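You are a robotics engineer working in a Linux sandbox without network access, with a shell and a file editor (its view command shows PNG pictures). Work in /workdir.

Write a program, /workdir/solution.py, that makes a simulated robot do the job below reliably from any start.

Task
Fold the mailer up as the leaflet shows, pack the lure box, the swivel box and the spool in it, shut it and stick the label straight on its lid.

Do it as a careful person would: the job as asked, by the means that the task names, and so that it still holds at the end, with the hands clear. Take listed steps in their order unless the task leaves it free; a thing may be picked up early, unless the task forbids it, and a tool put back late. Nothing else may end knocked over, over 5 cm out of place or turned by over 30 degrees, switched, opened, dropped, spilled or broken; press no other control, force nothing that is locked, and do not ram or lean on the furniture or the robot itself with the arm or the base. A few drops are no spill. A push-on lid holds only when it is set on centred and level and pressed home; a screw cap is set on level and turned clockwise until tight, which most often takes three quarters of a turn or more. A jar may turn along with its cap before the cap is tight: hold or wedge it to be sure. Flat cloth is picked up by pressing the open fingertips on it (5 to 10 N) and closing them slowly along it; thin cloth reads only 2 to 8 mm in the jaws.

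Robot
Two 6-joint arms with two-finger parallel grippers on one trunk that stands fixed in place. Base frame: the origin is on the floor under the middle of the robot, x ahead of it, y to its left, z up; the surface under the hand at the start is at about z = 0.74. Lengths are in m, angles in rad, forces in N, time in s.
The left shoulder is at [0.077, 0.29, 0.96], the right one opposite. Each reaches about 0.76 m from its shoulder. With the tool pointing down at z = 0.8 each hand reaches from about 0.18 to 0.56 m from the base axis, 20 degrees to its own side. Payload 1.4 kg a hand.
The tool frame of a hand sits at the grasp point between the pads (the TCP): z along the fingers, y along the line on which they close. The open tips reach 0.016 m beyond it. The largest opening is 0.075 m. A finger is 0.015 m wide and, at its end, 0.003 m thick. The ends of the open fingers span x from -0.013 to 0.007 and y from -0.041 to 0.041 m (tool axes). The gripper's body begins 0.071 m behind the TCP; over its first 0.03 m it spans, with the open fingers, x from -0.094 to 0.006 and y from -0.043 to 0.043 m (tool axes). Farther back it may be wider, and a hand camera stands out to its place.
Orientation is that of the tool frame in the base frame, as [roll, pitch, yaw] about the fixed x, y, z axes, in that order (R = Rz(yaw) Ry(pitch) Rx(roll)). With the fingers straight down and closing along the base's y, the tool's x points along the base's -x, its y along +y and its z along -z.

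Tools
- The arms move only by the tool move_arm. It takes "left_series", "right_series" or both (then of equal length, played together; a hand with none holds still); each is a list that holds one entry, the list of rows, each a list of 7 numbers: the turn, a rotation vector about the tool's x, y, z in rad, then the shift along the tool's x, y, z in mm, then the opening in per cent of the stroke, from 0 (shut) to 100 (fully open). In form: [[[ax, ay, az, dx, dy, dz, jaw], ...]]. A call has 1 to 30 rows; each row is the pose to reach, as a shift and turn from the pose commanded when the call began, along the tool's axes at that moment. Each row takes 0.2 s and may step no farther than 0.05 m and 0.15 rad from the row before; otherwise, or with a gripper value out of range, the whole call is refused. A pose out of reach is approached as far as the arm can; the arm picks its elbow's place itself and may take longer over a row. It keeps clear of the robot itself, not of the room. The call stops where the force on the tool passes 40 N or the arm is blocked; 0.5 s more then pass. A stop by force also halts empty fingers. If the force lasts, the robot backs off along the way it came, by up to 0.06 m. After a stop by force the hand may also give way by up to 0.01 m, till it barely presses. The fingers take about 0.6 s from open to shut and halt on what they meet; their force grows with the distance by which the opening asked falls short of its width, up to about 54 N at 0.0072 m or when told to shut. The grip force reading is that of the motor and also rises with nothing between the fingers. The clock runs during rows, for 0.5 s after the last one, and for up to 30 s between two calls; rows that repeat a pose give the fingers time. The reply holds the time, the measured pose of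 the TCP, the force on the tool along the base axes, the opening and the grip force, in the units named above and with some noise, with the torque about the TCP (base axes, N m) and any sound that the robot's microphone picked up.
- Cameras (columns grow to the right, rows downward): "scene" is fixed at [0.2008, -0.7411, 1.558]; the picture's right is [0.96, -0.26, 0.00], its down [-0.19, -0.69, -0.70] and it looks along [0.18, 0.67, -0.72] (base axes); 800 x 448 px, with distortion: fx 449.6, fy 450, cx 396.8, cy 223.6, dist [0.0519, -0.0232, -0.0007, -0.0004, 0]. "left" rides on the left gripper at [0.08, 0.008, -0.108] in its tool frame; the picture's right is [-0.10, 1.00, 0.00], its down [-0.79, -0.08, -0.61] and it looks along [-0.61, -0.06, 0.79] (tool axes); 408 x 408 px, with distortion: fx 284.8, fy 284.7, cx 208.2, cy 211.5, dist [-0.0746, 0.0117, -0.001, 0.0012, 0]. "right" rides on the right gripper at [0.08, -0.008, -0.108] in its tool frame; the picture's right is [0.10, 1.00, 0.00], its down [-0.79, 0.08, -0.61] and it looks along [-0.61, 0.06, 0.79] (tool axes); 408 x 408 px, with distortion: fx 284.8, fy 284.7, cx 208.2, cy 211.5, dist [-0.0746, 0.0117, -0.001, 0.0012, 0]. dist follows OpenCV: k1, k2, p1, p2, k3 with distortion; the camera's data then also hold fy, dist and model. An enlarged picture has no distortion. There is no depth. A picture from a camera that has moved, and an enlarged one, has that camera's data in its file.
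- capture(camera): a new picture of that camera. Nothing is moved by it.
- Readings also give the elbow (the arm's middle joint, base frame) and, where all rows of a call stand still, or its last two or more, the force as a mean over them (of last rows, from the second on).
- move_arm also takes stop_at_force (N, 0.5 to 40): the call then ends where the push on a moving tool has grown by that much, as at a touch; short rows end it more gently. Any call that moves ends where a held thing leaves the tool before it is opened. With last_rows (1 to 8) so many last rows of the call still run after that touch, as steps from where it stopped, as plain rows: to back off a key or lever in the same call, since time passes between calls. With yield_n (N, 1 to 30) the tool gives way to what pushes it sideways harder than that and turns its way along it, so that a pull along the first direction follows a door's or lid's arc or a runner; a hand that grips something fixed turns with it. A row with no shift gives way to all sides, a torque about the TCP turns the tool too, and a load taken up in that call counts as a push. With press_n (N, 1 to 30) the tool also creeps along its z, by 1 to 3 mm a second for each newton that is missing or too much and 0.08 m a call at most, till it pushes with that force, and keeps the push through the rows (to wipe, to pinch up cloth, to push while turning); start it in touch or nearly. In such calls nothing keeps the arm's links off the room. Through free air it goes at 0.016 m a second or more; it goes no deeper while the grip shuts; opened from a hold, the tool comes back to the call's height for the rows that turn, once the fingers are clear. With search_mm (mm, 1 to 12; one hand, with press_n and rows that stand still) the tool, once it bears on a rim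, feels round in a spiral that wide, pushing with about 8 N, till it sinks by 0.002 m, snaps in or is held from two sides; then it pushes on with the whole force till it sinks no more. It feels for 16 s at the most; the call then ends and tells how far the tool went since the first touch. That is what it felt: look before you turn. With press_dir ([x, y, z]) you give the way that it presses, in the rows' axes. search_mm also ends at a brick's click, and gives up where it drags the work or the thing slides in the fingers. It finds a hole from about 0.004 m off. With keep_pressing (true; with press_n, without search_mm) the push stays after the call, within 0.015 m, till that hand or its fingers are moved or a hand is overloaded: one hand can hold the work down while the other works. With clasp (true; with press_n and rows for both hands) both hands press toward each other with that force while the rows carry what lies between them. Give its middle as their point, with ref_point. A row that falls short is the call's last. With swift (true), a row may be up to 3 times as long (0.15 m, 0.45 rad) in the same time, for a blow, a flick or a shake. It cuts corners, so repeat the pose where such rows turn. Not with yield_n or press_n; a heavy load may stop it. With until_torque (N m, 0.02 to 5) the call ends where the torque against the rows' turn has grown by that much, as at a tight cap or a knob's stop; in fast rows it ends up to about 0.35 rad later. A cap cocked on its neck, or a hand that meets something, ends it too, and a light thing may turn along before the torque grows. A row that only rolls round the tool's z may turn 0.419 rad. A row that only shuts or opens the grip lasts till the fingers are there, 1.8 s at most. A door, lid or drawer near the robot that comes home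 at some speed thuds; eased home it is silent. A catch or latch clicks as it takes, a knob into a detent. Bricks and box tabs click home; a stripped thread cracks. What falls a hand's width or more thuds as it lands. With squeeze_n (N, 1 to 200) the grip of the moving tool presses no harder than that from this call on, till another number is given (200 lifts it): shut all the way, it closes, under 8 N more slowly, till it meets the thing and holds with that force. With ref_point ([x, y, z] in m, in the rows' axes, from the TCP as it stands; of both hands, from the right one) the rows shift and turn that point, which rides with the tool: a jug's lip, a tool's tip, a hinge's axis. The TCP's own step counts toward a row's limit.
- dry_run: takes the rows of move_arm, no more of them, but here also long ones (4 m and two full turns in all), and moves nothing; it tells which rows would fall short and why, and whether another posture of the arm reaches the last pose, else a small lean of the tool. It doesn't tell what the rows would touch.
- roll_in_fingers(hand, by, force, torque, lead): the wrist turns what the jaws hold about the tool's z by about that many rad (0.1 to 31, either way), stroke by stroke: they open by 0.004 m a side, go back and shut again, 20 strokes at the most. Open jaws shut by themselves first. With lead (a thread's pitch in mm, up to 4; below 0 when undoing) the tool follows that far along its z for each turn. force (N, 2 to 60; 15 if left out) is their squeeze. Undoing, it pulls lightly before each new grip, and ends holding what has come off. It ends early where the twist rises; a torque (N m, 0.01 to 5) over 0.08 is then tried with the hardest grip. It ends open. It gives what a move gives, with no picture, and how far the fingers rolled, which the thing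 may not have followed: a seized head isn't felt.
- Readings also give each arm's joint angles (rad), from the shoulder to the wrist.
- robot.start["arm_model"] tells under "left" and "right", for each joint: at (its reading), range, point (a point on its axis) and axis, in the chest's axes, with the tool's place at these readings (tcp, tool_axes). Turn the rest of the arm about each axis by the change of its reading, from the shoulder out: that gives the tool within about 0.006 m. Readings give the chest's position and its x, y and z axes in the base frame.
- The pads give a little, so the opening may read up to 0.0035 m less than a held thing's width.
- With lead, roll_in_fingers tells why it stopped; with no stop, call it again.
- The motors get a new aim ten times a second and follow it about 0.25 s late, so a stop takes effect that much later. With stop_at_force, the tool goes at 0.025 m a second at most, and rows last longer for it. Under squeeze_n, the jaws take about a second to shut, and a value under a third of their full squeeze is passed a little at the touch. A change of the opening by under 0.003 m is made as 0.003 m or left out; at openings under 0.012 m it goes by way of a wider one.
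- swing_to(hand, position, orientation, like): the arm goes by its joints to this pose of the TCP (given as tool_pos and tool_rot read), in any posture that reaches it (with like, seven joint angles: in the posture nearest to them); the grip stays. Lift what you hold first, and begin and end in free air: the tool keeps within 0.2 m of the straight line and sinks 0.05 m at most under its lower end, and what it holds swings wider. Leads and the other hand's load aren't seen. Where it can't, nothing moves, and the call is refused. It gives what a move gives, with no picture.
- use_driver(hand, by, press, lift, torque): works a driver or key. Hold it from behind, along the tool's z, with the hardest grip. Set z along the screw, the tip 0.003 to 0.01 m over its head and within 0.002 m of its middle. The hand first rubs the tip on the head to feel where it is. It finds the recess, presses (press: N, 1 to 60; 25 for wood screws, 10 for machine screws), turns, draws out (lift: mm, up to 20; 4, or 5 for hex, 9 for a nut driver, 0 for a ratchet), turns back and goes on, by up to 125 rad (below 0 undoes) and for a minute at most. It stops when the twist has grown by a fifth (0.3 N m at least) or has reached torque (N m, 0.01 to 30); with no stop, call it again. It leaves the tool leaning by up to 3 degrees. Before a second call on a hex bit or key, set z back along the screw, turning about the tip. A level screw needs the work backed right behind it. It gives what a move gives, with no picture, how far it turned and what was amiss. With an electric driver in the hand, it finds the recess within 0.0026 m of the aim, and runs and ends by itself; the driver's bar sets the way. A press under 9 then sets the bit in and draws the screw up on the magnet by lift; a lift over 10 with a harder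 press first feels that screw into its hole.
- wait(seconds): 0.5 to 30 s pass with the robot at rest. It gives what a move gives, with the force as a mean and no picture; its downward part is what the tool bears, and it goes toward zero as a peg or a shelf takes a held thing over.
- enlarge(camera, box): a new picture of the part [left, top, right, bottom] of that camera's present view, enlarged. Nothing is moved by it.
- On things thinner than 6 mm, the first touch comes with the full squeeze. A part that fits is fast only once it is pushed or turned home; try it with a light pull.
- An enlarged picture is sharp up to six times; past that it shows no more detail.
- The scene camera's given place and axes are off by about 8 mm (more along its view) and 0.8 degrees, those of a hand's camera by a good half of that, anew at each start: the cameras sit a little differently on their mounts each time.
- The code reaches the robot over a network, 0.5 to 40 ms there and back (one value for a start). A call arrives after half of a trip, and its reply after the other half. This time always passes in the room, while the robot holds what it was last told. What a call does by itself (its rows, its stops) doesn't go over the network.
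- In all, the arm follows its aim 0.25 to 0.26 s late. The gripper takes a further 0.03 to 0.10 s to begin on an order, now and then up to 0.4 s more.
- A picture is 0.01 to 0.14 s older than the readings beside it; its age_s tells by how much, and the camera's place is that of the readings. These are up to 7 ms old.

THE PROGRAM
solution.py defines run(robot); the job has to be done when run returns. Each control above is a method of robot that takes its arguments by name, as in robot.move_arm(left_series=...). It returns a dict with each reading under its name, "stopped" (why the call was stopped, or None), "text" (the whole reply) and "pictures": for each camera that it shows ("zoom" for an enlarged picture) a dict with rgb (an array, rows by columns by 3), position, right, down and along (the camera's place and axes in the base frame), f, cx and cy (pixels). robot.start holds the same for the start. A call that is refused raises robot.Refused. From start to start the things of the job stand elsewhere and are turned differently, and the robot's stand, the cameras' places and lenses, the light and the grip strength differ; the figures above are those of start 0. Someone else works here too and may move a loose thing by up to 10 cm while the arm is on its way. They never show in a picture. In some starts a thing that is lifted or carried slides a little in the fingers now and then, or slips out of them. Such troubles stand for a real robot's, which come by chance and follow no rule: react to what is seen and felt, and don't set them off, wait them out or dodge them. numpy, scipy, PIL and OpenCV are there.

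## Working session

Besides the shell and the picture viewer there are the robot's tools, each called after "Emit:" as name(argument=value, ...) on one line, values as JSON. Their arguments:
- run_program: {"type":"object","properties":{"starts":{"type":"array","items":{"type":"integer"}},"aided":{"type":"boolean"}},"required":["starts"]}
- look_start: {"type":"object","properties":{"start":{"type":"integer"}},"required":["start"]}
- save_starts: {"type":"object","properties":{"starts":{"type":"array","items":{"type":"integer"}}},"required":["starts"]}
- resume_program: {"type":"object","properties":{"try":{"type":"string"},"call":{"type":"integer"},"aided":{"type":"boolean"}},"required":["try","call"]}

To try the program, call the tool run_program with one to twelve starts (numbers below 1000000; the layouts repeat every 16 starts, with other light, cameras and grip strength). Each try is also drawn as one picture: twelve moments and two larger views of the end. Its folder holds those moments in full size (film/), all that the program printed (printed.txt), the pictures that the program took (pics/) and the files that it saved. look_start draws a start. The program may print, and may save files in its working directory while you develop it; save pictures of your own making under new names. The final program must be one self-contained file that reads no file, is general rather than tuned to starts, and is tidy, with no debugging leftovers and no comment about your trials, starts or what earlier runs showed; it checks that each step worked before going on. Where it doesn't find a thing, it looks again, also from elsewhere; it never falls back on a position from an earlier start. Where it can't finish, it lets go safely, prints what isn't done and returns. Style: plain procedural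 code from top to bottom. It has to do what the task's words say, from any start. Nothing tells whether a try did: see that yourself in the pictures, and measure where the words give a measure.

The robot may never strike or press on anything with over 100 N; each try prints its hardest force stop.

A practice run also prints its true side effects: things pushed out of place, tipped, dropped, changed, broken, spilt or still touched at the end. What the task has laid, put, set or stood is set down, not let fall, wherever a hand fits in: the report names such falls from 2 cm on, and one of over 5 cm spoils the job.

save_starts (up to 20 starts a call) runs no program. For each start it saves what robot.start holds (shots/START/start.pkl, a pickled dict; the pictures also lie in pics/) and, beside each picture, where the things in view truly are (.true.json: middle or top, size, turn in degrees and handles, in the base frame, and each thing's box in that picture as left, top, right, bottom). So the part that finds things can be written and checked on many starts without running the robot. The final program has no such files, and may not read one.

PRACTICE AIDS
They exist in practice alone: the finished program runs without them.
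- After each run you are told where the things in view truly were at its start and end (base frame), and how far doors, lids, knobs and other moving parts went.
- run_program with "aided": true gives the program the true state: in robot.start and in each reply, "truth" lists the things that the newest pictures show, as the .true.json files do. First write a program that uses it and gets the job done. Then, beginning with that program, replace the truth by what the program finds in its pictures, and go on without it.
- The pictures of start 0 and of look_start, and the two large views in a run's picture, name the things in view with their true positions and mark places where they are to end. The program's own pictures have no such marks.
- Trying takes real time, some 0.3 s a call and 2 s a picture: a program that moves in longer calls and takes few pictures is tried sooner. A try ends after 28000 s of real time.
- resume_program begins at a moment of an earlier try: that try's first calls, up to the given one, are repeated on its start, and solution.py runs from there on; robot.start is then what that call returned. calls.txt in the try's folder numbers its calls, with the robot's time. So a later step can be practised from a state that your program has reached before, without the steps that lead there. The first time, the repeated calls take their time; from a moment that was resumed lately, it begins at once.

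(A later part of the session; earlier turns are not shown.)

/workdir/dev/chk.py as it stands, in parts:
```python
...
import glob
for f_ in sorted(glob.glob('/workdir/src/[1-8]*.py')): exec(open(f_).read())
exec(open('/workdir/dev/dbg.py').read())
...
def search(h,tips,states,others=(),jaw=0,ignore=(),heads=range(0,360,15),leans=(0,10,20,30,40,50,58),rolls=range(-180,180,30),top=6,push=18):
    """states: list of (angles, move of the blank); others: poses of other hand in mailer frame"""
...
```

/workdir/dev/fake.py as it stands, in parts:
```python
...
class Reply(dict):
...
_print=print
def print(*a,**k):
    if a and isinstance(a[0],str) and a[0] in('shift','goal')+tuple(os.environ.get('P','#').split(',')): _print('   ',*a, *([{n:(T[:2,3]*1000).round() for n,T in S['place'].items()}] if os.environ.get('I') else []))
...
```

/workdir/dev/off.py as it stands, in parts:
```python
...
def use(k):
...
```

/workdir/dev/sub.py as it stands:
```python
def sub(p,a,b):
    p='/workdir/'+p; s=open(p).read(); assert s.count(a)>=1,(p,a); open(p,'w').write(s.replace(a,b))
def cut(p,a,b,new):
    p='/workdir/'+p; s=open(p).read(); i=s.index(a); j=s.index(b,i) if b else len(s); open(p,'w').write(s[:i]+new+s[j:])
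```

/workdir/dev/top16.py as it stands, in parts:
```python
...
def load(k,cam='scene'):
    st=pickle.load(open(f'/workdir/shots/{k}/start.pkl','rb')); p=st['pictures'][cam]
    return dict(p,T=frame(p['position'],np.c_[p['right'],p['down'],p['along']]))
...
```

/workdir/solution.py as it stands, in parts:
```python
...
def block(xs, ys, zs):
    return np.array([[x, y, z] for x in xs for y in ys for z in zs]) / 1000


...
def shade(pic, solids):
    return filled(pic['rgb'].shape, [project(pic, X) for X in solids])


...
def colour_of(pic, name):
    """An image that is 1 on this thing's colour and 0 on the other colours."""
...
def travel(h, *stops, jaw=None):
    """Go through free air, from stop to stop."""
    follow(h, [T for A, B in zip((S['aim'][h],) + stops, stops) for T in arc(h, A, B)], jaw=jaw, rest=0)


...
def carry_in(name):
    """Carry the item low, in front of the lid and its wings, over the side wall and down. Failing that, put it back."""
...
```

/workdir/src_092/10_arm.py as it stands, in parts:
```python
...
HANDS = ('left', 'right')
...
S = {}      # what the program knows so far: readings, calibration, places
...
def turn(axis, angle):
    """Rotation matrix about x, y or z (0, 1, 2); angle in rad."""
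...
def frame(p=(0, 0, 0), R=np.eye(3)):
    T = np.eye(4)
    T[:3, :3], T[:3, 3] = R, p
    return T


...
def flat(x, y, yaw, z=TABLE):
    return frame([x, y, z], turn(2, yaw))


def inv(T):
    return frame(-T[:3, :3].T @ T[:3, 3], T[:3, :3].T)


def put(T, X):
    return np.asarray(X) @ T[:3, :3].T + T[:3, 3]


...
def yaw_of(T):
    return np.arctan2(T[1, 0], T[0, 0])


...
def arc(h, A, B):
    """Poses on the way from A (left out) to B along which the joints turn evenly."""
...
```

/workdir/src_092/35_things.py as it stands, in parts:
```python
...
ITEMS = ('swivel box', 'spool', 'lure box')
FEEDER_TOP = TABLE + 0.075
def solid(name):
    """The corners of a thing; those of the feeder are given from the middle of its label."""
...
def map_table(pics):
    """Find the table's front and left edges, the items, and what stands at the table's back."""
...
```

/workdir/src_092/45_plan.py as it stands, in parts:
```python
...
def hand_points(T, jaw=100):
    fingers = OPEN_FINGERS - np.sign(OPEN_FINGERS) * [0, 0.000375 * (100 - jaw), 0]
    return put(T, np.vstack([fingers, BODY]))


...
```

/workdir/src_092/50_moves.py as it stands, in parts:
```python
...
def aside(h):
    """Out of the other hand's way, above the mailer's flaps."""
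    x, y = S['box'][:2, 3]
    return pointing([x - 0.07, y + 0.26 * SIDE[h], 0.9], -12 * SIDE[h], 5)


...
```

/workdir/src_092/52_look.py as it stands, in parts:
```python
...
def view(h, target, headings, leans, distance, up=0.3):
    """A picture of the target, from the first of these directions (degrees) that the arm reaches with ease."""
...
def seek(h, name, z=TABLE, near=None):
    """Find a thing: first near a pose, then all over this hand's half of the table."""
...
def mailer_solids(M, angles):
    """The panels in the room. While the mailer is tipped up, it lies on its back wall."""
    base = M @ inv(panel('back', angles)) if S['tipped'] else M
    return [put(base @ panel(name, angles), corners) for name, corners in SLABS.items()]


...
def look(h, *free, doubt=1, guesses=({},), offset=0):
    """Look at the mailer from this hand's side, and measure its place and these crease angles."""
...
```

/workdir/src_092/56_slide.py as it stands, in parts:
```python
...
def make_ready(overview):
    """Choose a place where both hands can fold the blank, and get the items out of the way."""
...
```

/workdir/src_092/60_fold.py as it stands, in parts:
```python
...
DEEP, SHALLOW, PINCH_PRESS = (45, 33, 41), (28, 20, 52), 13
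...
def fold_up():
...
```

View /workdir/runs/092_start146/film.png

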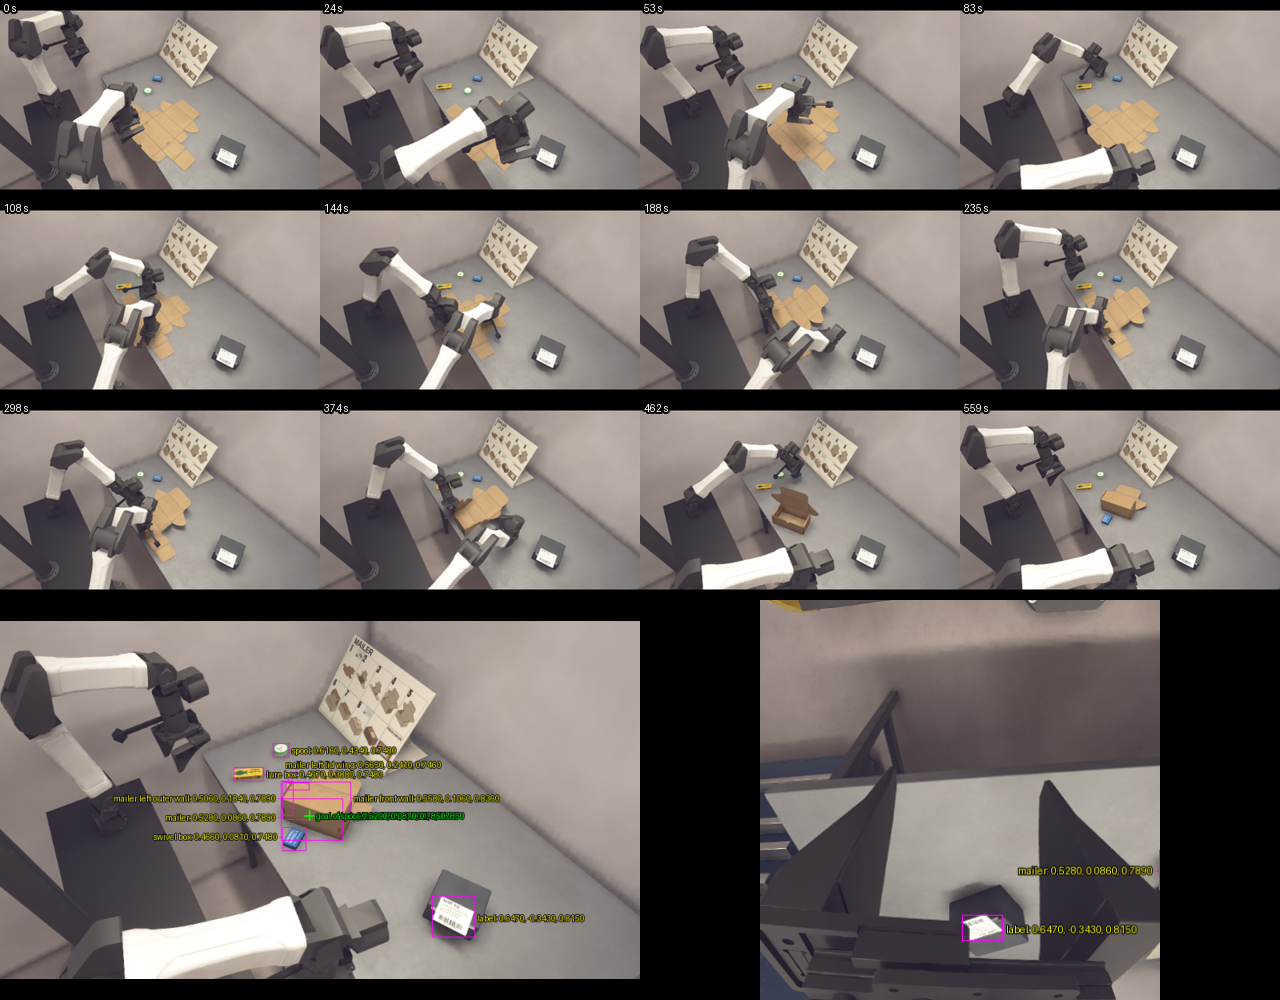

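```bash
cd /workdir && python3 - <<'E'
import cv2,numpy as np,glob,os
d='runs/092_start146/pics/'
ims=[]
for n in ['241_left','246_left','258_left','261_left','275_left','277_left','279_left','282_left','296_left','298_left']:
    im=cv2.resize(cv2.imread(d+n+'.png'),(300,300)); cv2.putText(im,n,(4,16),0,.5,(0,255,255),1); ims.append(im)
cv2.imwrite('/tmp/a146.jpg',np.vstack([np.hstack(ims[:5]),np.hstack(ims[5:])]))
ims=[]
for s in (141,142,143,144,145,147,148,149,150):
    f=sorted(glob.glob(f'runs/092_start{s}/film/*.png'))[-1]; im=cv2.imread(f); h,w=im.shape[:2]
    im=cv2.resize(im[int(h*.3):int(h*.85),int(w*.3):int(w*.7)],(440,340),interpolation=cv2.INTER_CUBIC); cv2.putText(im,str(s),(4,16),0,.6,(0,255,255),2); ims.append(im)
cv2.imwrite('/tmp/ends.jpg',np.vstack([np.hstack(ims[i:i+3]) for i in (0,3,6)]))
for s in (141,142,143,144,145,147,148,149,150):
    print(s,' '.join(os.path.basename(f)[:5] for f in sorted(glob.glob(f'runs/092_start{s}/pics/*.png')) if int(os.path.basename(f)[:3])>225))
E
sed -n '/^# -* packing/,/^# -* shutting/p' solution.py; sed -n '/^def pack_items/,/^def retire/p' solution.py
```

```text
141 226_r 243_r 251_r 261_l 264_l 277_l 279_l 282_l 296_l 298_l 301_l 314_l 317_l 328_r 337_r 344_l 347_r 354_l 364_l 374_r 377_r 382_l 392_l 406_l 409_r 422_l 438_l 452_l 454_l
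142 238_l 249_r 299_r 307_r 317_l 320_l 345_l 347_l 351_l 364_l 366_l 369_l 382_l 385_l 395_r 405_r 412_l 415_r 422_l 432_l 441_r 444_r 450_l 459_l 475_l 478_r 480_r 482_r 484_r 486_r 488_r 490_r 504_l 519_l 533_l 535_l
143 227_r 248_r 256_r 266_l 269_l 282_l 285_l 288_l 301_l 303_l 306_l 319_l 322_l 333_r 343_r 349_l 353_r 360_l 370_l 379_r 382_r 388_l 397_l 412_l 415_r 429_l 444_l 458_l 460_l
144 231_r 247_r 255_r 265_l 268_l 282_l 284_l 287_l 300_l 302_l 305_l 318_l 322_l 332_r 342_r 348_l 352_r 359_l 369_l 378_r 381_r 387_l 396_l 418_l 421_r 427_l 434_l 441_l 449_l 467_l 470_r 484_l 500_l 513_l 515_l
145 231_l 248_l 259_r 280_r 288_r 298_l 301_l 326_l 328_l 331_l 344_l 346_l 350_l 363_l 366_l 376_r 386_r 392_l 396_r 403_l 413_l 422_r 425_r 430_l 440_l 457_l 460_r 474_l 489_l 503_l 505_l
147 238_l 252_l 270_l 281_r 301_r 309_r 319_l 322_l 347_l 349_l 353_l 366_l 368_l 371_l 384_l 387_l 397_r 407_r 413_l 417_r 424_l 434_l 443_r 446_r 451_l 461_l 481_l 484_r 497_l 513_l 527_l 529_l
148 236_r 244_r 254_l 257_l 271_l 273_l 276_l 289_l 291_l 294_l 308_l 311_l 321_r 331_r 338_l 341_r 348_l 358_l 368_r 371_r 376_l 386_l 407_l 410_r 423_l 439_l 453_l 455_l 462_l
149 239_r 247_r 257_l 260_l 273_l 275_l 278_l 292_l 294_l 297_l 310_l 313_l 324_r 333_r 340_l 343_r 350_l 360_l 370_r 373_r 378_l 388_l 405_l 408_r 410_r 423_l 439_l 453_l 455_l
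150 228_l 239_r 260_r 268_r 278_l 281_l 306_l 308_l 312_l 325_l 327_l 330_l 343_l 346_l 357_r 367_r 373_l 376_r 384_l 393_l 403_r 406_r 411_l 421_l 439_l 442_r 444_r 458_l 473_l 487_l 489_l
# ---------------------------------------------------------------- packing

def packing_pose(name):
    """The two small items lie side by side on the floor, the lure box on top of them."""
    if name == 'lure box':
        return at('left', [0, 5, 24], 180, PACK_LEAN[name], 0, -10)
    return at('left', [31 if name == 'swivel box' else -28, 6, 11], 90, PACK_LEAN[name])


def gate_for(name):
    """Beside the mailer, in front of the lid's wing and higher than the side wall."""
    T = packing_pose(name)
    return shifted(T, along('left', [0.25, -0.02, TABLE + 0.12 - T[2, 3]]))


def packing_poses():
    return [('left', T, 60) for name in ITEMS for gate in [gate_for(name)]
            for T in (packing_pose(name), raised(gate, -65), shifted(gate, along('left', -0.25 * EX)))]


def packing_cost(M):
    """How tight it gets between the wrist's motor and the upright lid with the mailer at M."""
    motors = [wrist_motor('left', M @ inv(S['box']) @ packing_pose(name)) for name in ITEMS]
    return tightness(0.01 - put(inv(M), motors)[:, 1])


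def is_packed(name):
    for headings, leans in (((15, 30, 45), (10, 18, 26)), ((60, 45, 0), (0, -8, 34))):
        pic = view('left', put(S['box'], [0, -0.01, 0.02]), np.degrees(yaw_of(S['box'])) + np.array(headings), leans, 0.37, 0.55)
        inside = shade(pic, [put(S['box'], block((-80, 80), (-42, 42), (10, 35)))])
        if np.sum((colour_of(pic, name) > 0.5) & (inside > 0)) > 80:
            return True
    return False


def carry_in(name):
    """Carry the item low, in front of the lid and its wings, over the side wall and down. Failing that, put it back."""
    h, goal, gate, taken = 'left', packing_pose(name), gate_for(name), S['aim']['left']
    lifted, low, over = raised(taken, 45), raised(gate, -65), shifted(gate, along(h, -0.25 * EX))
    wide = [shifted(low, along(h, [x, y, 0])) for x, y in ((0, 0), (0.01, 0.07), (0.03, 0.13), (0.06, 0.1))]
    if move(h, lifted):
        via = max(wide, key=lambda via: min(way_room(h, via, low), 0.02))
        way = (arc(h, lifted, via) + arc(h, via, low) + lines(low, [low, low, gate, over] + [raised(goal, 80)] * 3)
               + lines(raised(goal, 80), [raised(goal, 16)] * 2, 0.009) + lines(raised(goal, 16), [goal, goal], 0.004))
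        play({h: way})
        here = hand(h)[:3, 3]
        if np.linalg.norm(here - goal[:3, 3]) < 0.02:
            release(name)
            go(h, raised(goal, 75), over, step=0.015)
            go(h, gate)
            return
        play({h: way[np.argmin([np.linalg.norm(T[:3, 3] - here) for T in way])::-1] + [lifted]})
    if 1000 * S['reply']['left_grip_width'] > SIZES[name][1] - 8:
        move(h, raised(taken, -5), step=0.008, rest=1)
        grip(h, opening_for(name), squeeze_n=200)
    go(h, raised(taken, 60), jaw=opening_for(name), squeeze_n=200)


def pack(name):
    look('left', 'back', 'lid', doubt=1.5)
    S['place']['open mailer'] = S['box']
    for _ in range(7):
        margin, yaw, figures = choose_grasp(name)
        if margin < 0.005 or figures[1:] != (0, 0) or abs(figures[0] - PACK_LEAN[name]) > 12:
            set_aside(name, distances_from([put(S['box'], block((-200, 200), (-200, 100), (0,)))]))
        else:
            S['place'][name] = S['place'][name] @ flat(0, 0, yaw, 0)
            if pick(name, figures) is not None:
                carry_in(name)
                if is_packed(name):
                    del S['place'][name], S['place']['open mailer']
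                    return
        S['place'][name] = seek('left', name, near=S['place'][name])
    raise Failed(f'the {name} could not be packed')


# ---------------------------------------------------------------- shutting the mailer
def pack_items():
    for name in ITEMS:
        if name in S['place']:
            pack(name)
    travel('left', aside('left'))


def retire():
```

View /tmp/a146.jpg

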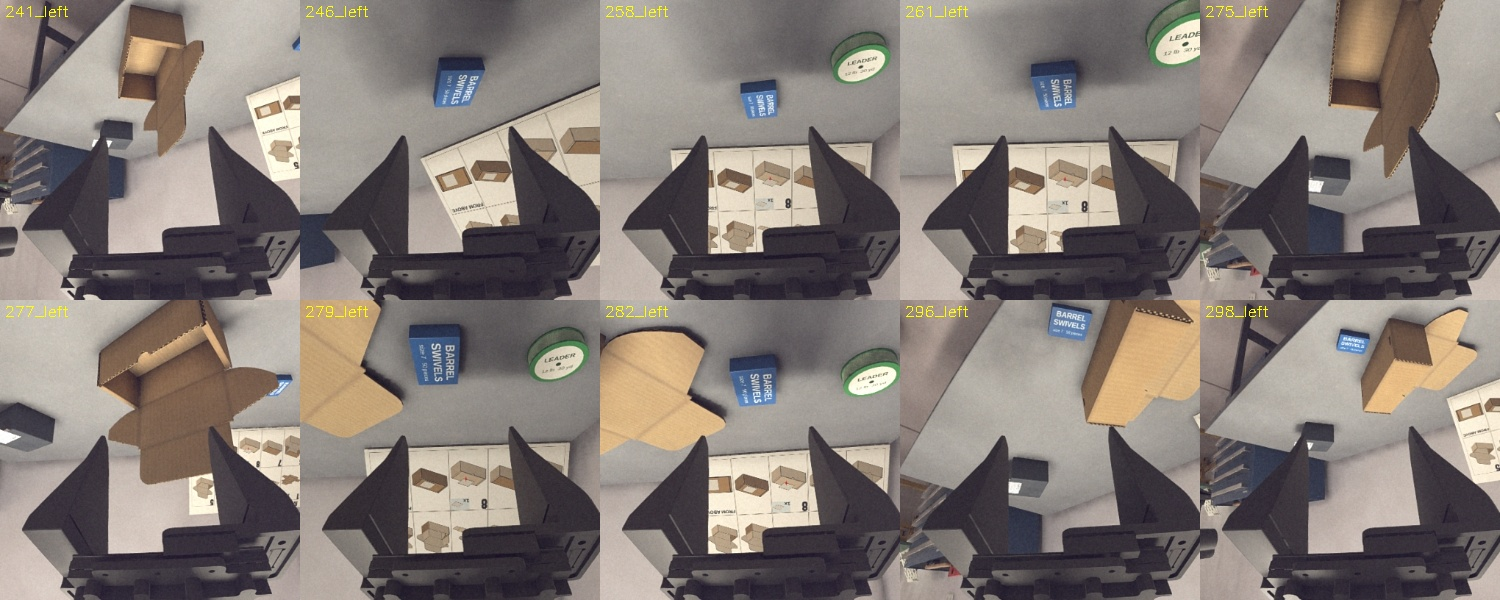

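View /tmp/ends.jpg

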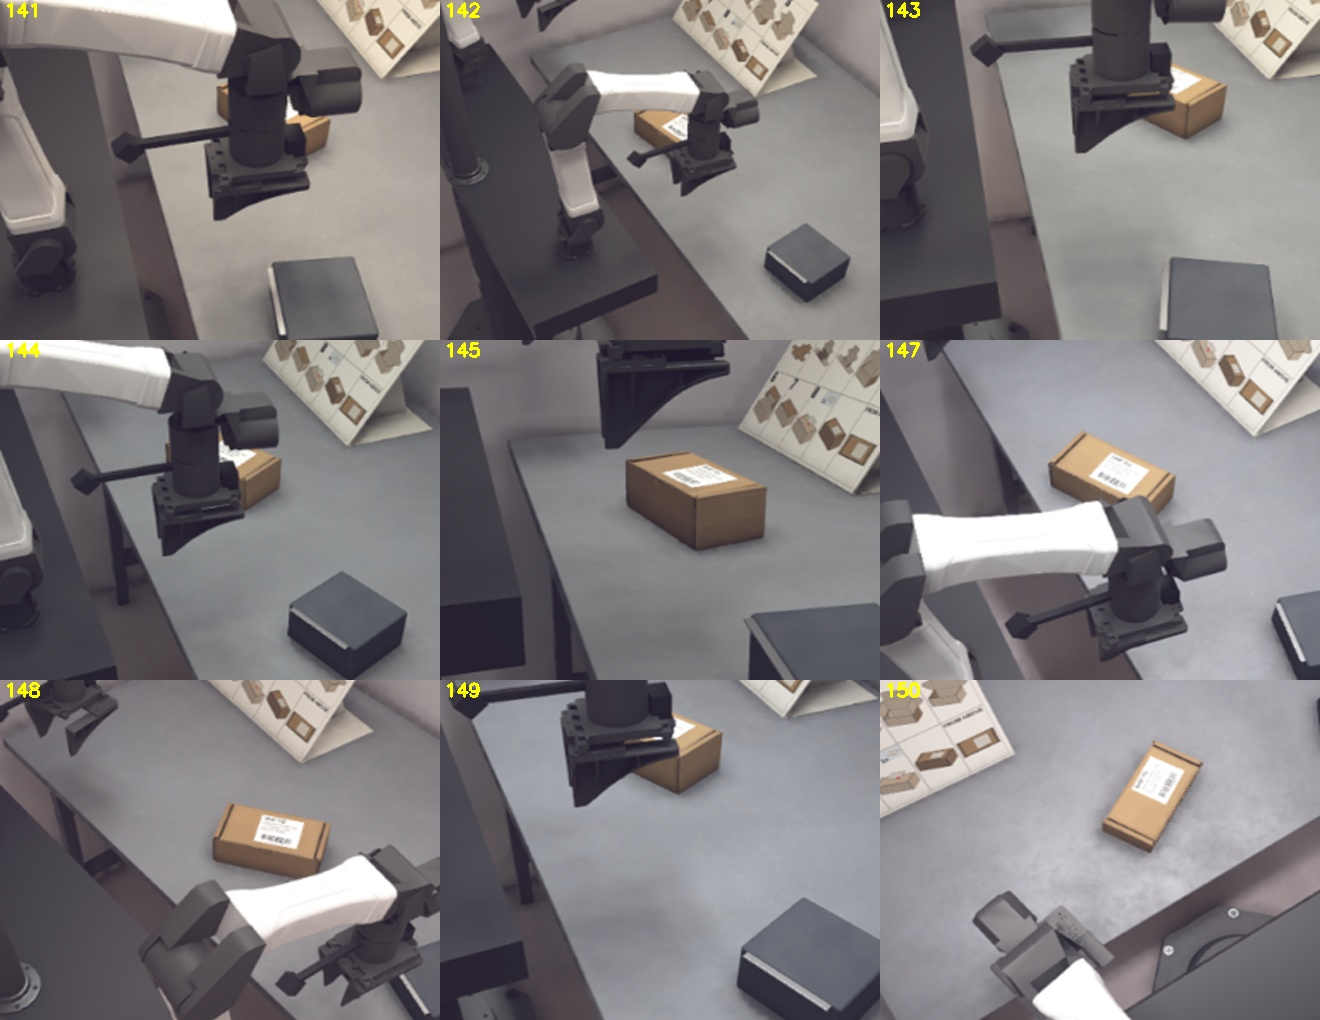

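```bash
cd /workdir && ls -ldt --time-style=full-iso runs/092* | awk '{print substr($7,1,8),$9}' | tr '\n' ' '; python3 - <<'E'
import re
src=open('solution.py').read()
for n in ['view','seek','arc','pick','clearance','hand_points']:
    m=re.search(r'^def %s\(.*?(?=^def |^# ---|\Z)'%n,src,re.S|re.M); print(m.group(0).rstrip()); print()
E
for n in 241 258 261 275 277 279 282; do python3 -c "
import json,numpy as np;j=json.load(open('runs/092_start146/pics/${n}_left.json'));print($n,{k:np.round(j[k],3).tolist() for k in ('position','along','down') if k in j})"; done; sed -n '/^def dryrun/,$p' dev/fake.py | head -3; cat dev/off.py | head -40
```

```text
09:14:31 runs/092_start144 09:13:49 runs/092_start147 09:13:45 runs/092_start142 09:12:47 runs/092_start145 09:12:37 runs/092_start150 09:12:29 runs/092_start148 09:12:15 runs/092_start143 09:12:06 runs/092_start149 09:12:05 runs/092_start141 09:02:45 runs/092_start146 def view(h, target, headings, leans, distance, up=0.3):
    """A picture of the target, from the first of these directions (degrees) that the arm reaches with ease."""
    poses = [view_pose(h, target, heading, lean, 0, distance, up) for heading in headings for lean in leans]
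    T = max(poses, key=lambda T: min(reach(h, T), clearance(hand_points(T)).min(), 0.025))
    play({h: arc(h, S['aim'][h], T) + [T]}, {h: 100}, {h: np.zeros(3)})
    S['picture'] = picture(h)
    return S['picture']

def seek(h, name, z=TABLE, near=None):
    """Find a thing: first near a pose, then all over this hand's half of the table."""
    if near is not None:
        heading, distance = bearing(h, near[:3, 3])
        for swing_by, away in ((0, 0.27), (-25, 0.36)):
            pic = view(h, near[:3, 3], heading + SIDE[h] * (swing_by + np.array([0, -25, -50])),
                       ramp(distance, (0.45, 0), (0.65, 25)) + np.array([0, 12, -12, 24]), away)
            T = find_best([pic], name, z)
            if T is not None:
                return T
    T = find_best(survey(h), name, z)
    for x, y in product((0.16, 0.32), (0.5, 0.32, 0.14)):
        if T is None:
            p = [S['front edge'] + x, y * SIDE[h], z]
            T = find_best([view(h, p, bearing(h, p)[0] + np.array([0, 20, -20]), (5, 18, 30), 0.36)], name, z)
    need(T is not None, f'the {name} was not found')
    return T

def arc(h, A, B):
    """Poses on the way from A (left out) to B along which the joints turn evenly."""
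    a, b = joints_for(h, A), joints_for(h, B)
    coarse = [forward(h, a + (b - a) * k / 8) for k in range(9)]
    n = 8 * max(max(np.linalg.norm(P[:3, 3] - Q[:3, 3]) / 0.024, np.linalg.norm(rotvec(inv(P) @ Q)) / 0.11)
                for P, Q in zip(coarse, coarse[1:]))
    n = int(max(n, np.abs(b - a).max() / 0.11)) + 1
    return [forward(h, a + (b - a) * k / n) for k in range(1, n + 1)]

def pick(name, figures):
    """Take an item that lies at its noted place. Returns the hand's pose in the item's frame, or None if it was missed."""
    h, P = 'left', S['place'][name]
    ready = before_grasp(item_grasp(P, *figures))
    travel(h, ready, ready, jaw=100)
    seen = find_best([picture(h)], name)
    if seen is None:
        seen = seek(h, name, near=P)
        travel(h, ready)
    turned = 0 if name == 'spool' else wrap(yaw_of(seen) - yaw_of(P), np.pi)
    S['place'][name] = flat(*seen[:2, 3], yaw_of(P) + turned)
    if np.linalg.norm(seen[:2, 3] - P[:2, 3]) > 0.025 or abs(turned) > 0.2:
        return None
    T = item_grasp(S['place'][name], *figures)
    down = (move(h, raised(T, 32), jaw=opening_for(name), rest=1)
            and move(h, *[raised(T, mm) for mm in (22, 13, 6, 1, -3, -6, -9)], rest=1))
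    felt = miss(h)[2] - 5
    _, tilt, skew = np.abs(np.radians(figures))
    if down and felt < 6 + 35 * np.sin(tilt):
        T = raised(T, felt - 5)
        go(h, T, rest=1)
        width = grip(h, 0, squeeze_n=28)
        if SIZES[name][1] - 5 < 1000 * width < SIZES[name][1] / np.cos(skew) + 12 * np.tan(skew) + 5:
            return inv(S['place'][name]) @ T
    grip(h, opening_for(name), squeeze_n=200)
    move(h, raised(T, 50))
    return None

def clearance(X, but=()):
    """How far each point is from the wall, the leaflet, the robot's stand and the things on the table."""
    gap = np.minimum(sample(S['open'], cells(X)), X[:, 0] - 0.13)
    for name, T in S['place'].items():
        if name not in but:
            corners, inside = solid(name), put(inv(T), X)
            gap = np.minimum(gap, np.maximum(corners.min(0) - inside, inside - corners.max(0)).max(1))
    return gap

def hand_points(T, jaw=100):
    fingers = OPEN_FINGERS - np.sign(OPEN_FINGERS) * [0, 0.000375 * (100 - jaw), 0]
    return put(T, np.vstack([fingers, BODY]))

241 {'position': [0.215, 0.289, 1.096], 'along': [0.726, -0.619, -0.299], 'down': [0.152, -0.28, 0.948]}
258 {'position': [0.456, 0.328, 0.903], 'along': [0.942, -0.014, -0.336], 'down': [0.333, -0.114, 0.936]}
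261 {'position': [0.501, 0.324, 0.882], 'along': [0.949, 0.014, -0.315], 'down': [0.315, -0.103, 0.944]}
275 {'position': [0.348, 0.153, 1.094], 'along': [0.579, -0.59, -0.563], 'down': [0.321, -0.469, 0.823]}
277 {'position': [0.217, 0.034, 1.032], 'along': [0.958, -0.018, -0.287], 'down': [0.284, -0.099, 0.954]}
279 {'position': [0.464, 0.332, 0.898], 'along': [0.944, -0.007, -0.331], 'down': [0.328, -0.111, 0.938]}
282 {'position': [0.439, 0.331, 0.884], 'along': [0.944, -0.106, -0.314], 'down': [0.298, -0.146, 0.943]}
def dryrun(k):
    global find_best
    REC.clear(); tr=use(k); S.update(held={},pinch={h:DEEP for h in HANDS},angles={},tipped=False); S.setdefault('grey',{})
import json,glob,sys,os
import numpy as np, cv2
src=open(os.environ.get('SOL','/workdir/solution.py')).read()
exec(src)
from PIL import Image
class Fake:
    class Refused(Exception): pass
    def __init__(s): s.next=None
    def capture(s,camera):
        d=json.load(open(s.next+'.json')); d['rgb']=np.array(Image.open(s.next+'.png').convert('RGB'))
        for k in ('position','right','down','along'): d[k]=np.array(d[k])
        return {'pictures':{camera:d}}
def setup():
    r=Fake()
    r.start={'left_tool_pos':[0.25,0.33,0.97],'left_tool_rot':[-3.131,0,3.136],'right_tool_pos':[0.25,-0.33,0.97],'right_tool_rot':[-3.131,0,3.136],'left_grip_width':0.075,'right_grip_width':0.075}
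    begin(r); return r
def pic_of(path):
    S['robot'].next=path[:-4] if path.endswith('.png') else path
    return picture('left' if 'left' in path else 'right')
def recal(run):
    r=setup()
    fs=sorted(glob.glob(f'/workdir/runs/{run}/pics/*.png'))
    fs=[f for f in fs if not os.path.basename(f).startswith('000')]
    overview=[pic_of(f) for f in fs[:10]]
    M=find_blank(overview,np.radians(np.arange(0,360,5)))
    pics=[pic_of(f) for f in fs[10:24]]
    print('cal',solve_calibration(overview+pics,M))
    map_table(overview)
    return fs
_picture=picture
def use(k):
    global picture
    keep=picture; picture=_picture; pl=globals()['play']
    r=setup()
    fs=sorted(glob.glob(glob.glob(f'/workdir/runs/*_start{k}')[-1]+'/pics/*.png'))
    fs=[f for f in fs if not os.path.basename(f).startswith('000')]
    hd=globals()['hand']
    overview=[pic_of(f) for f in fs[:10]]
    M=find_blank(overview,np.radians(np.arange(0,360,5)))
    solve_calibration(overview+[pic_of(f) for f in fs[10:23]],M)
```

```bash
cd /workdir && python3 - <<'E'
exec(open('dev/sub.py').read())
import glob
p=[f for f in glob.glob('src/[1-8]*.py') if 'def pack(name)' in open(f).read()][0]
sub(p,"""def pack(name):
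    look('left', 'back', 'lid', doubt=1.5)
    S['place']['open mailer'] = S['box']
""","""def look_at_open_mailer():
    \"\"\"This also takes the hand to the mailer's side, from where its way to the items is clear of the upright lid.\"\"\"
    S['place'].pop('open mailer', None)
    look('left', 'back', 'lid', doubt=1.5)
    S['place']['open mailer'] = S['box']


def pack(name):
    look_at_open_mailer()
""")
s=open(p).read(); i=s.index('def pack(name)'); print(s[i:i+1200])
E
cat > dev/p1.py <<'E'
import sys
ks=sys.argv[1:]; sys.argv=sys.argv[:1]
exec(open('/workdir/dev/fake.py').read())
def path_cl(A,B):
    keep=S['place']; P=arc('left',A,B)
    sol=mailer_solids(S['box'],S['angles']); X=np.vstack([hand_points(T) for T in P])
    corners=solid('open mailer'); ins=put(inv(S['box']),X)
    return round(1000*np.maximum(corners.min(0)-ins,ins-corners.max(0)).max(1).min())
for k in map(int,ks):
    tr=use(k); S.update(held={},pinch={h:DEEP for h in HANDS},angles={},tipped=False); S.setdefault('grey',{})
    fb=find_best; find_best=REAL; map_table(S['overview']); find_best=fb
    S['reply']=Reply(); S['clicks']=0; S['robot']=type('R',(),dict(start={'left_tool_pos':[1e-4*k+1e-6]}))
    for n in ITEMS: S['place'].setdefault(n,tr.get(n))
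    if 'feeder' not in S['place']:
        L=tr['label']; L=flat(*L[:2,3],yaw_of(L),FEEDER_TOP); S['place']['feeder']=L if L[0,1]>0 else L@frame(R=turn(2,np.pi))
    mt=map_table; map_table=lambda o:None
    pr=print; print=lambda *a,**k:None
    make_ready(None); fold_up(); map_table=mt
    look('left','back','lid'); LK=S['aim']['left']; S['place']['open mailer']=S['box']
    V=[]
    for headings, leans in (((15, 30, 45), (10, 18, 26)), ((60, 45, 0), (0, -8, 34))):
        view('left', put(S['box'], [0, -0.01, 0.02]), np.degrees(yaw_of(S['box'])) + np.array(headings), leans, 0.37, 0.55); V.append(S['aim']['left'])
    out=[]
    for n in ITEMS:
        seek('left',n,near=S['place'][n]); K=S['aim']['left']; out.append((n[:4],(S['place'][n][:2,3]*1000).round().tolist(),'v2>seek',path_cl(V[1],K),'look>seek',path_cl(LK,K)))
    _print(k,'box',(S['box'][:2,3]*1000).round(),'v1>v2',path_cl(*V),'v1>look',path_cl(V[0],LK),'v2>look',path_cl(V[1],LK),'v2>aside',path_cl(V[1],aside('left')),'v1>aside',path_cl(V[0],aside('left')),out)
E
for k in 146 141 142 145; do timeout 60 python3 dev/p1.py $k 2>&1 | tail -4 & done; wait
```

```text
def pack(name):
    look_at_open_mailer()
    for _ in range(7):
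        margin, yaw, figures = choose_grasp(name)
        if margin < 0.005 or figures[1:] != (0, 0) or abs(figures[0] - PACK_LEAN[name]) > 12:
            set_aside(name, distances_from([put(S['box'], block((-200, 200), (-200, 100), (0,)))]))
        else:
            S['place'][name] = S['place'][name] @ flat(0, 0, yaw, 0)
            if pick(name, figures) is not None:
                carry_in(name)
                if is_packed(name):
                    del S['place'][name], S['place']['open mailer']
                    return
        S['place'][name] = seek('left', name, near=S['place'][name])
    raise Failed(f'the {name} could not be packed')

141 box [445. -10.] v1>v2 11 v1>look 35 v2>look 18 v2>aside -31 v1>aside -21 [('swiv', [321.0, 210.0], 'v2>seek', -1, 'look>seek', 35), ('spoo', [615.0, 340.0], 'v2>seek', -33, 'look>seek', 31), ('lure', [372.0, 423.0], 'v2>seek', -36, 'look>seek', 59)]
142 box [395. -72.] v1>v2 6 v1>look 35 v2>look 7 v2>aside -11 v1>aside -17 [('swiv', [422.0, 280.0], 'v2>seek', -26, 'look>seek', 51), ('spoo', [582.0, 240.0], 'v2>seek', -27, 'look>seek', 32), ('lure', [322.0, 200.0], 'v2>seek', -13, 'look>seek', 29)]
146 box [476.  44.] v1>v2 10 v1>look 35 v2>look 17 v2>aside -34 v1>aside -25 [('swiv', [696.0, 360.0], 'v2>seek', -49, 'look>seek', 14), ('spoo', [600.0, 460.0], 'v2>seek', -29, 'look>seek', 40), ('lure', [470.0, 408.0], 'v2>seek', -42, 'look>seek', 37)]
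145 box [408. -69.] v1>v2 6 v1>look 34 v2>look 7 v2>aside -12 v1>aside -17 [('swiv', [404.0, 260.0], 'v2>seek', -28, 'look>seek', 47), ('spoo', [524.0, 300.0], 'v2>seek', -34, 'look>seek', 46), ('lure', [444.0, 380.0], 'v2>seek', -29, 'look>seek', 55)]
```

```bash
cd /workdir && python3 - <<'E'
exec(open('dev/sub.py').read())
import glob
p=[f for f in glob.glob('src/[1-8]*.py') if 'def pack(name)' in open(f).read()][0]
s=open(p).read(); i=s.index('def is_packed(name)'); j=s.index('def carry_in(name)')
s=s[:i]+'''def seen_inside(name, headings, leans):
    pic = view('left', put(S['box'], [0, -0.01, 0.02]), np.degrees(yaw_of(S['box'])) + np.array(headings), leans, 0.37, 0.55)
    inside = shade(pic, [put(S['box'], block((-80, 80), (-42, 42), (10, 35)))])
    return np.sum((colour_of(pic, name) > 0.5) & (inside > 0)) > 80


def is_packed(name):
    """Look into the mailer, if need be from a second place too. That one is near the lid: the hand leaves it as it came."""
    if seen_inside(name, (15, 30, 45), (10, 18, 26)):
        return True
    first = S['aim']['left']
    seen = seen_inside(name, (60, 45, 0), (0, -8, 34))
    travel('left', first)
    return seen


'''+s[j:]
a="""                    del S['place'][name], S['place']['open mailer']
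                    return
"""
assert s.count(a)==1
s=s.replace(a,a+"                look_at_open_mailer()\n")
open(p,'w').write(s)
E
python3 dev/final.py && cp solution.py v/solution_093.py && diff v/solution_092.py solution.py; python3 - <<'E'
import cv2,numpy as np,glob,os
ims=[]
for s,a,b in ((141,314,452),(142,382,533),(143,319,458),(144,318,513),(145,363,503),(147,384,527),(148,308,453),(149,310,453),(150,343,487)):
    for n in (a,b):
        im=cv2.resize(cv2.imread(f'/workdir/runs/092_start{s}/pics/{n}_left.png')[:300,54:354],(260,260),interpolation=cv2.INTER_AREA); cv2.putText(im,str(s),(4,16),0,.6,(0,255,255),2); ims.append(im)
cv2.imwrite('/tmp/chk.jpg',np.vstack([np.hstack(ims[i:i+6]) for i in (0,6,12)]),[1,92])
D={141:((.487,-.081),(.42,.094),(.458,-.008),-67),142:((.457,-.12),(.417,.063),(.442,-.051),-77),143:((.535,-.052),(.436,.106),(.495,.014),-57),144:((.523,-.039),(.434,.126),(.484,.029),-61),145:((.438,-.127),(.397,.056),(.422,-.053),-77),147:((.497,-.048),(.407,.116),(.459,.019),-61),148:((.534,-.056),(.43,.099),(.489,.012),-55),149:((.502,-.103),(.417,.064),(.469,-.034),-63),150:((.51,-.044),(.421,.121),(.481,.019),-60)}
for s,(r,l,c,y) in D.items():
    r,l,c=map(np.array,(r,l,c)); u=(r-l)/np.linalg.norm(r-l); d=(c-(r+l)/2)*1000
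    print(s,'skew %.1f'%(y-np.degrees(np.arctan2(u[1],u[0]))),'along %.0f across %.0f'%(d@u,d@[-u[1],u[0]]))
E
```

```text
unused [] twice set()
2177 lines; longest 137 ; semicolons []
1691a1692,1697
> def seen_inside(name, headings, leans):
>     pic = view('left', put(S['box'], [0, -0.01, 0.02]), np.degrees(yaw_of(S['box'])) + np.array(headings), leans, 0.37, 0.55)
>     inside = shade(pic, [put(S['box'], block((-80, 80), (-42, 42), (10, 35)))])
>     return np.sum((colour_of(pic, name) > 0.5) & (inside > 0)) > 80
> 
> 
1693,1698c1699,1705
<     for headings, leans in (((15, 30, 45), (10, 18, 26)), ((60, 45, 0), (0, -8, 34))):
<         pic = view('left', put(S['box'], [0, -0.01, 0.02]), np.degrees(yaw_of(S['box'])) + np.array(headings), leans, 0.37, 0.55)
<         inside = shade(pic, [put(S['box'], block((-80, 80), (-42, 42), (10, 35)))])
<         if np.sum((colour_of(pic, name) > 0.5) & (inside > 0)) > 80:
<             return True
<     return False
---
>     """Look into the mailer, if need be from a second place too. That one is near the lid: the hand leaves it as it came."""
>     if seen_inside(name, (15, 30, 45), (10, 18, 26)):
>         return True
>     first = S['aim']['left']
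>     seen = seen_inside(name, (60, 45, 0), (0, -8, 34))
>     travel('left', first)
>     return seen
1724c1731,1733
< def pack(name):
---
> def look_at_open_mailer():
>     """This also takes the hand to the mailer's side, from where its way to the items is clear of the upright lid."""
>     S['place'].pop('open mailer', None)
1726a1736,1739
> 
> 
> def pack(name):
>     look_at_open_mailer()
1737a1751
>                 look_at_open_mailer()
141 skew 2.1 along 15 across -1
142 skew 0.7 along 23 across 0
143 skew 0.9 along 16 across 1
144 skew 0.7 along 15 across -2
145 skew 0.4 along 18 across 1
147 skew 0.2 along 17 across -1
148 skew 1.1 along 12 across 1
149 skew 0.0 along 17 across 2
150 skew 1.7 along 25 across 4
```

View /tmp/chk.jpg

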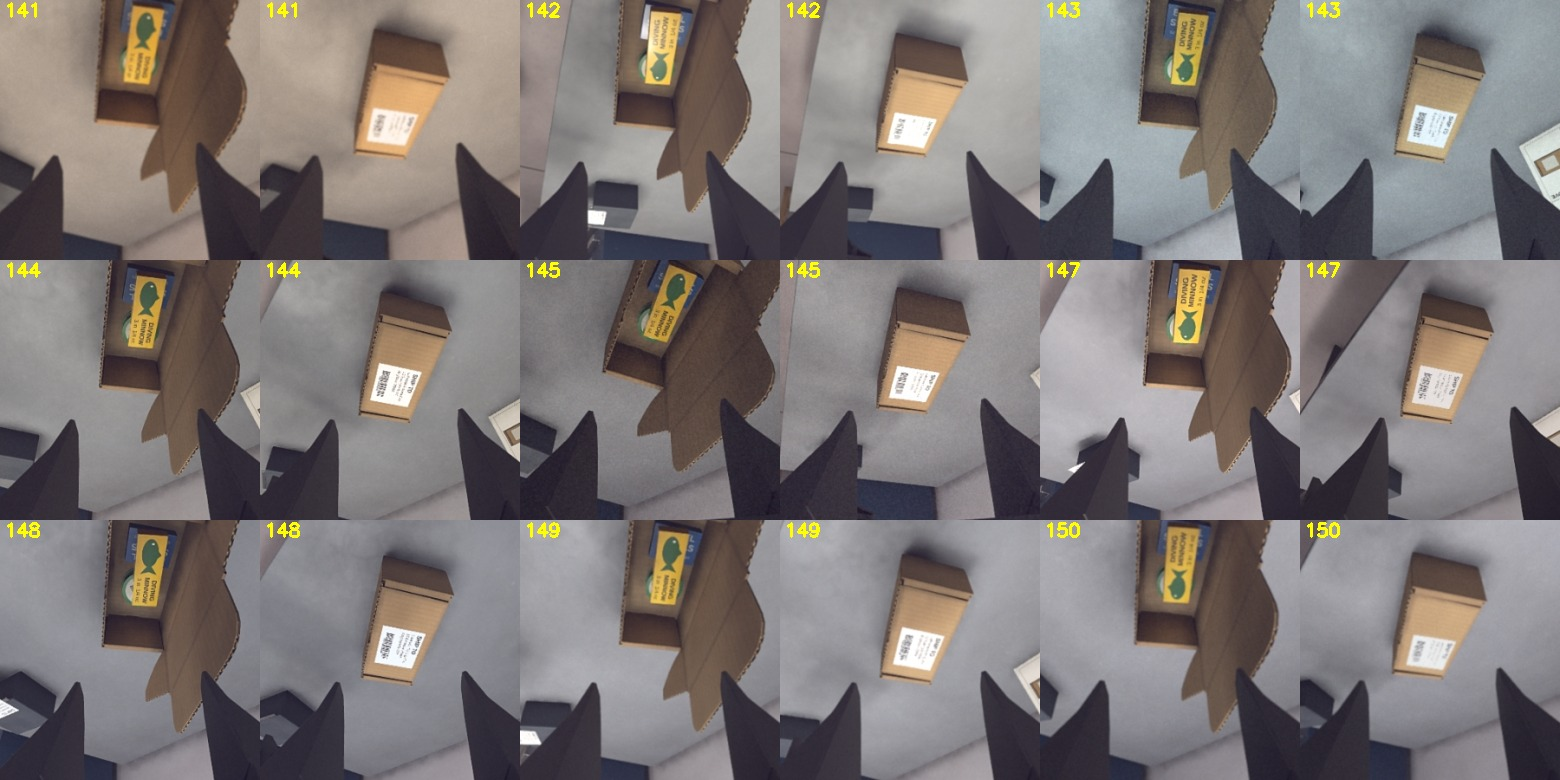

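Emit:
run_program(starts=[146], aided=false)

```text
start 146: the program ran to its end; ended at 870 s after 414 calls; force stops 1, the hardest at 40 N; side effects: none; picture: runs/093_start146/film.png
truly, at the start (base frame, m): mailer middle [0.468, -0.023, 0.741], turned -80.0 degrees; lure box middle [0.467, 0.388, 0.748], turned -25.0 degrees; mailer inside top [0.472, -0.022, 0.743], turned -80.0 degrees; swivel box middle [0.696, 0.338, 0.748], turned -46.0 degrees; spool middle [0.581, 0.271, 0.748], turned 166.0 degrees; label middle [0.647, -0.343, 0.815], turned -63.0 degrees; mailer front wall middle [0.386, -0.037, 0.741], turned to -0.0 degrees (shut 90.0, open 0.0); mailer left front ear middle [0.368, 0.072, 0.741], turned to -0.0 degrees (shut 90.0, open 0.0); mailer right front ear middle [0.406, -0.146, 0.741], turned to -0.0 degrees (shut 90.0, open 0.0); mailer left outer wall middle [0.446, 0.105, 0.741], turned to -0.0 degrees (shut 90.0, open 0.0); mailer right outer wall middle [0.49, -0.151, 0.741], turned to -0.0 degrees (shut 90.0, open 0.0); mailer left wall top middle [0.439, 0.144, 0.741], turned to 0.0 degrees (shut 90.0, open 0.0); mailer right wall top middle [0.497, -0.19, 0.741], turned to 0.0 degrees (shut 90.0, open 0.0); mailer back wall middle [0.551, -0.009, 0.741], turned to -0.0 degrees (shut 90.0, open 0.0); mailer left inner wall middle [0.432, 0.183, 0.741], turned to 0.0 degrees (shut 90.0, open 0.0); mailer right inner wall middle [0.504, -0.229, 0.741], turned to 0.0 degrees (shut 90.0, open 0.0)
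truly, at the end (base frame, m): label middle [0.491, 0.024, 0.815], turned -64.0 degrees; mailer left wall top middle [0.444, 0.12, 0.815], turned to 81.8 degrees (shut 90.0, open 0.0); mailer left outer wall middle [0.442, 0.123, 0.778], turned to 89.7 degrees (shut 90.0, open 0.0); mailer left inner wall middle [0.446, 0.116, 0.78], turned to 97.6 degrees (shut 90.0, open 0.0); mailer left lid wing middle [0.45, 0.114, 0.787], turned to 89.2 degrees (shut 90.0, open 0.0); mailer lid middle [0.484, 0.039, 0.813], turned to 90.9 degrees (shut 90.0, open 0.0); mailer tuck flap middle [0.444, 0.019, 0.778], turned to 88.7 degrees (shut 90.0, open 0.0); mailer front wall middle [0.441, 0.017, 0.778], turned to 89.3 degrees (shut 90.0, open 0.0); mailer right front ear middle [0.499, -0.054, 0.777], turned to 89.4 degrees (shut 90.0, open 0.0); mailer back wall middle [0.526, 0.059, 0.778], turned to 91.0 degrees (shut 90.0, open 0.0); mailer right wall top middle [0.524, -0.042, 0.815], turned to 89.7 degrees (shut 90.0, open 0.0); mailer right outer wall middle [0.525, -0.045, 0.778], turned to 89.6 degrees (shut 90.0, open 0.0); mailer right inner wall middle [0.522, -0.039, 0.779], turned to 89.8 degrees (shut 90.0, open 0.0); mailer right lid wing middle [0.523, -0.034, 0.787], turned to 90.1 degrees (shut 90.0, open 0.0)
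truly, parts that move: mailer front wall turns from 90 (shut) to 0 (open) degrees: -0 at the start, -1.4 to 91.1 on the way, 89.3 at the end; mailer left front ear turns from 90 (shut) to 0 (open) degrees: -0 at the start, -0 to 168.2 on the way, 89.4 at the end; mailer right front ear turns from 90 (shut) to 0 (open) degrees: -0 at the start, -0 to 167.1 on the way, 89.4 at the end; mailer left outer wall turns from 90 (shut) to 0 (open) degrees: -0 at the start, -0 to 90 on the way, 89.7 at the end; mailer right outer wall turns from 90 (shut) to 0 (open) degrees: -0 at the start, -0 to 90.3 on the way, 89.6 at the end; mailer left wall top turns from 90 (shut) to 0 (open) degrees: 0 at the start, 0 to 94.1 on the way, 81.8 at the end; mailer right wall top turns from 90 (shut) to 0 (open) degrees: 0 at the start, 0 to 91.5 on the way, 89.7 at the end; mailer back wall turns from 90 (shut) to 0 (open) degrees: -0 at the start, -0 to 91.1 on the way, 91 at the end
```

```bash
cd /workdir && cmp solution.py runs/093_start146/solution.py && echo same; cat runs/093_start146/printed.txt; python3 - <<'E'
import cv2,numpy as np,glob,os
fs=[f for f in sorted(glob.glob('runs/093_start146/pics/*_left.png')) if int(os.path.basename(f)[:3])>225]
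fs=fs[:16]+fs[-2:]
ims=[]
for f in fs:
    im=cv2.resize(cv2.imread(f)[:320,44:364],(250,250),interpolation=cv2.INTER_AREA); cv2.putText(im,os.path.basename(f)[:3],(4,16),0,.6,(0,255,255),2); ims.append(im)
ims+=[ims[0]*0]*(18-len(ims))
cv2.imwrite('/tmp/r146.jpg',np.vstack([np.hstack(ims[i:i+6]) for i in (0,6,12)]))
print('skew',-64-np.degrees(np.arctan2(-.045-.123,.525-.442)))
E
```

```text
same
skew -0.29156504641113656
```

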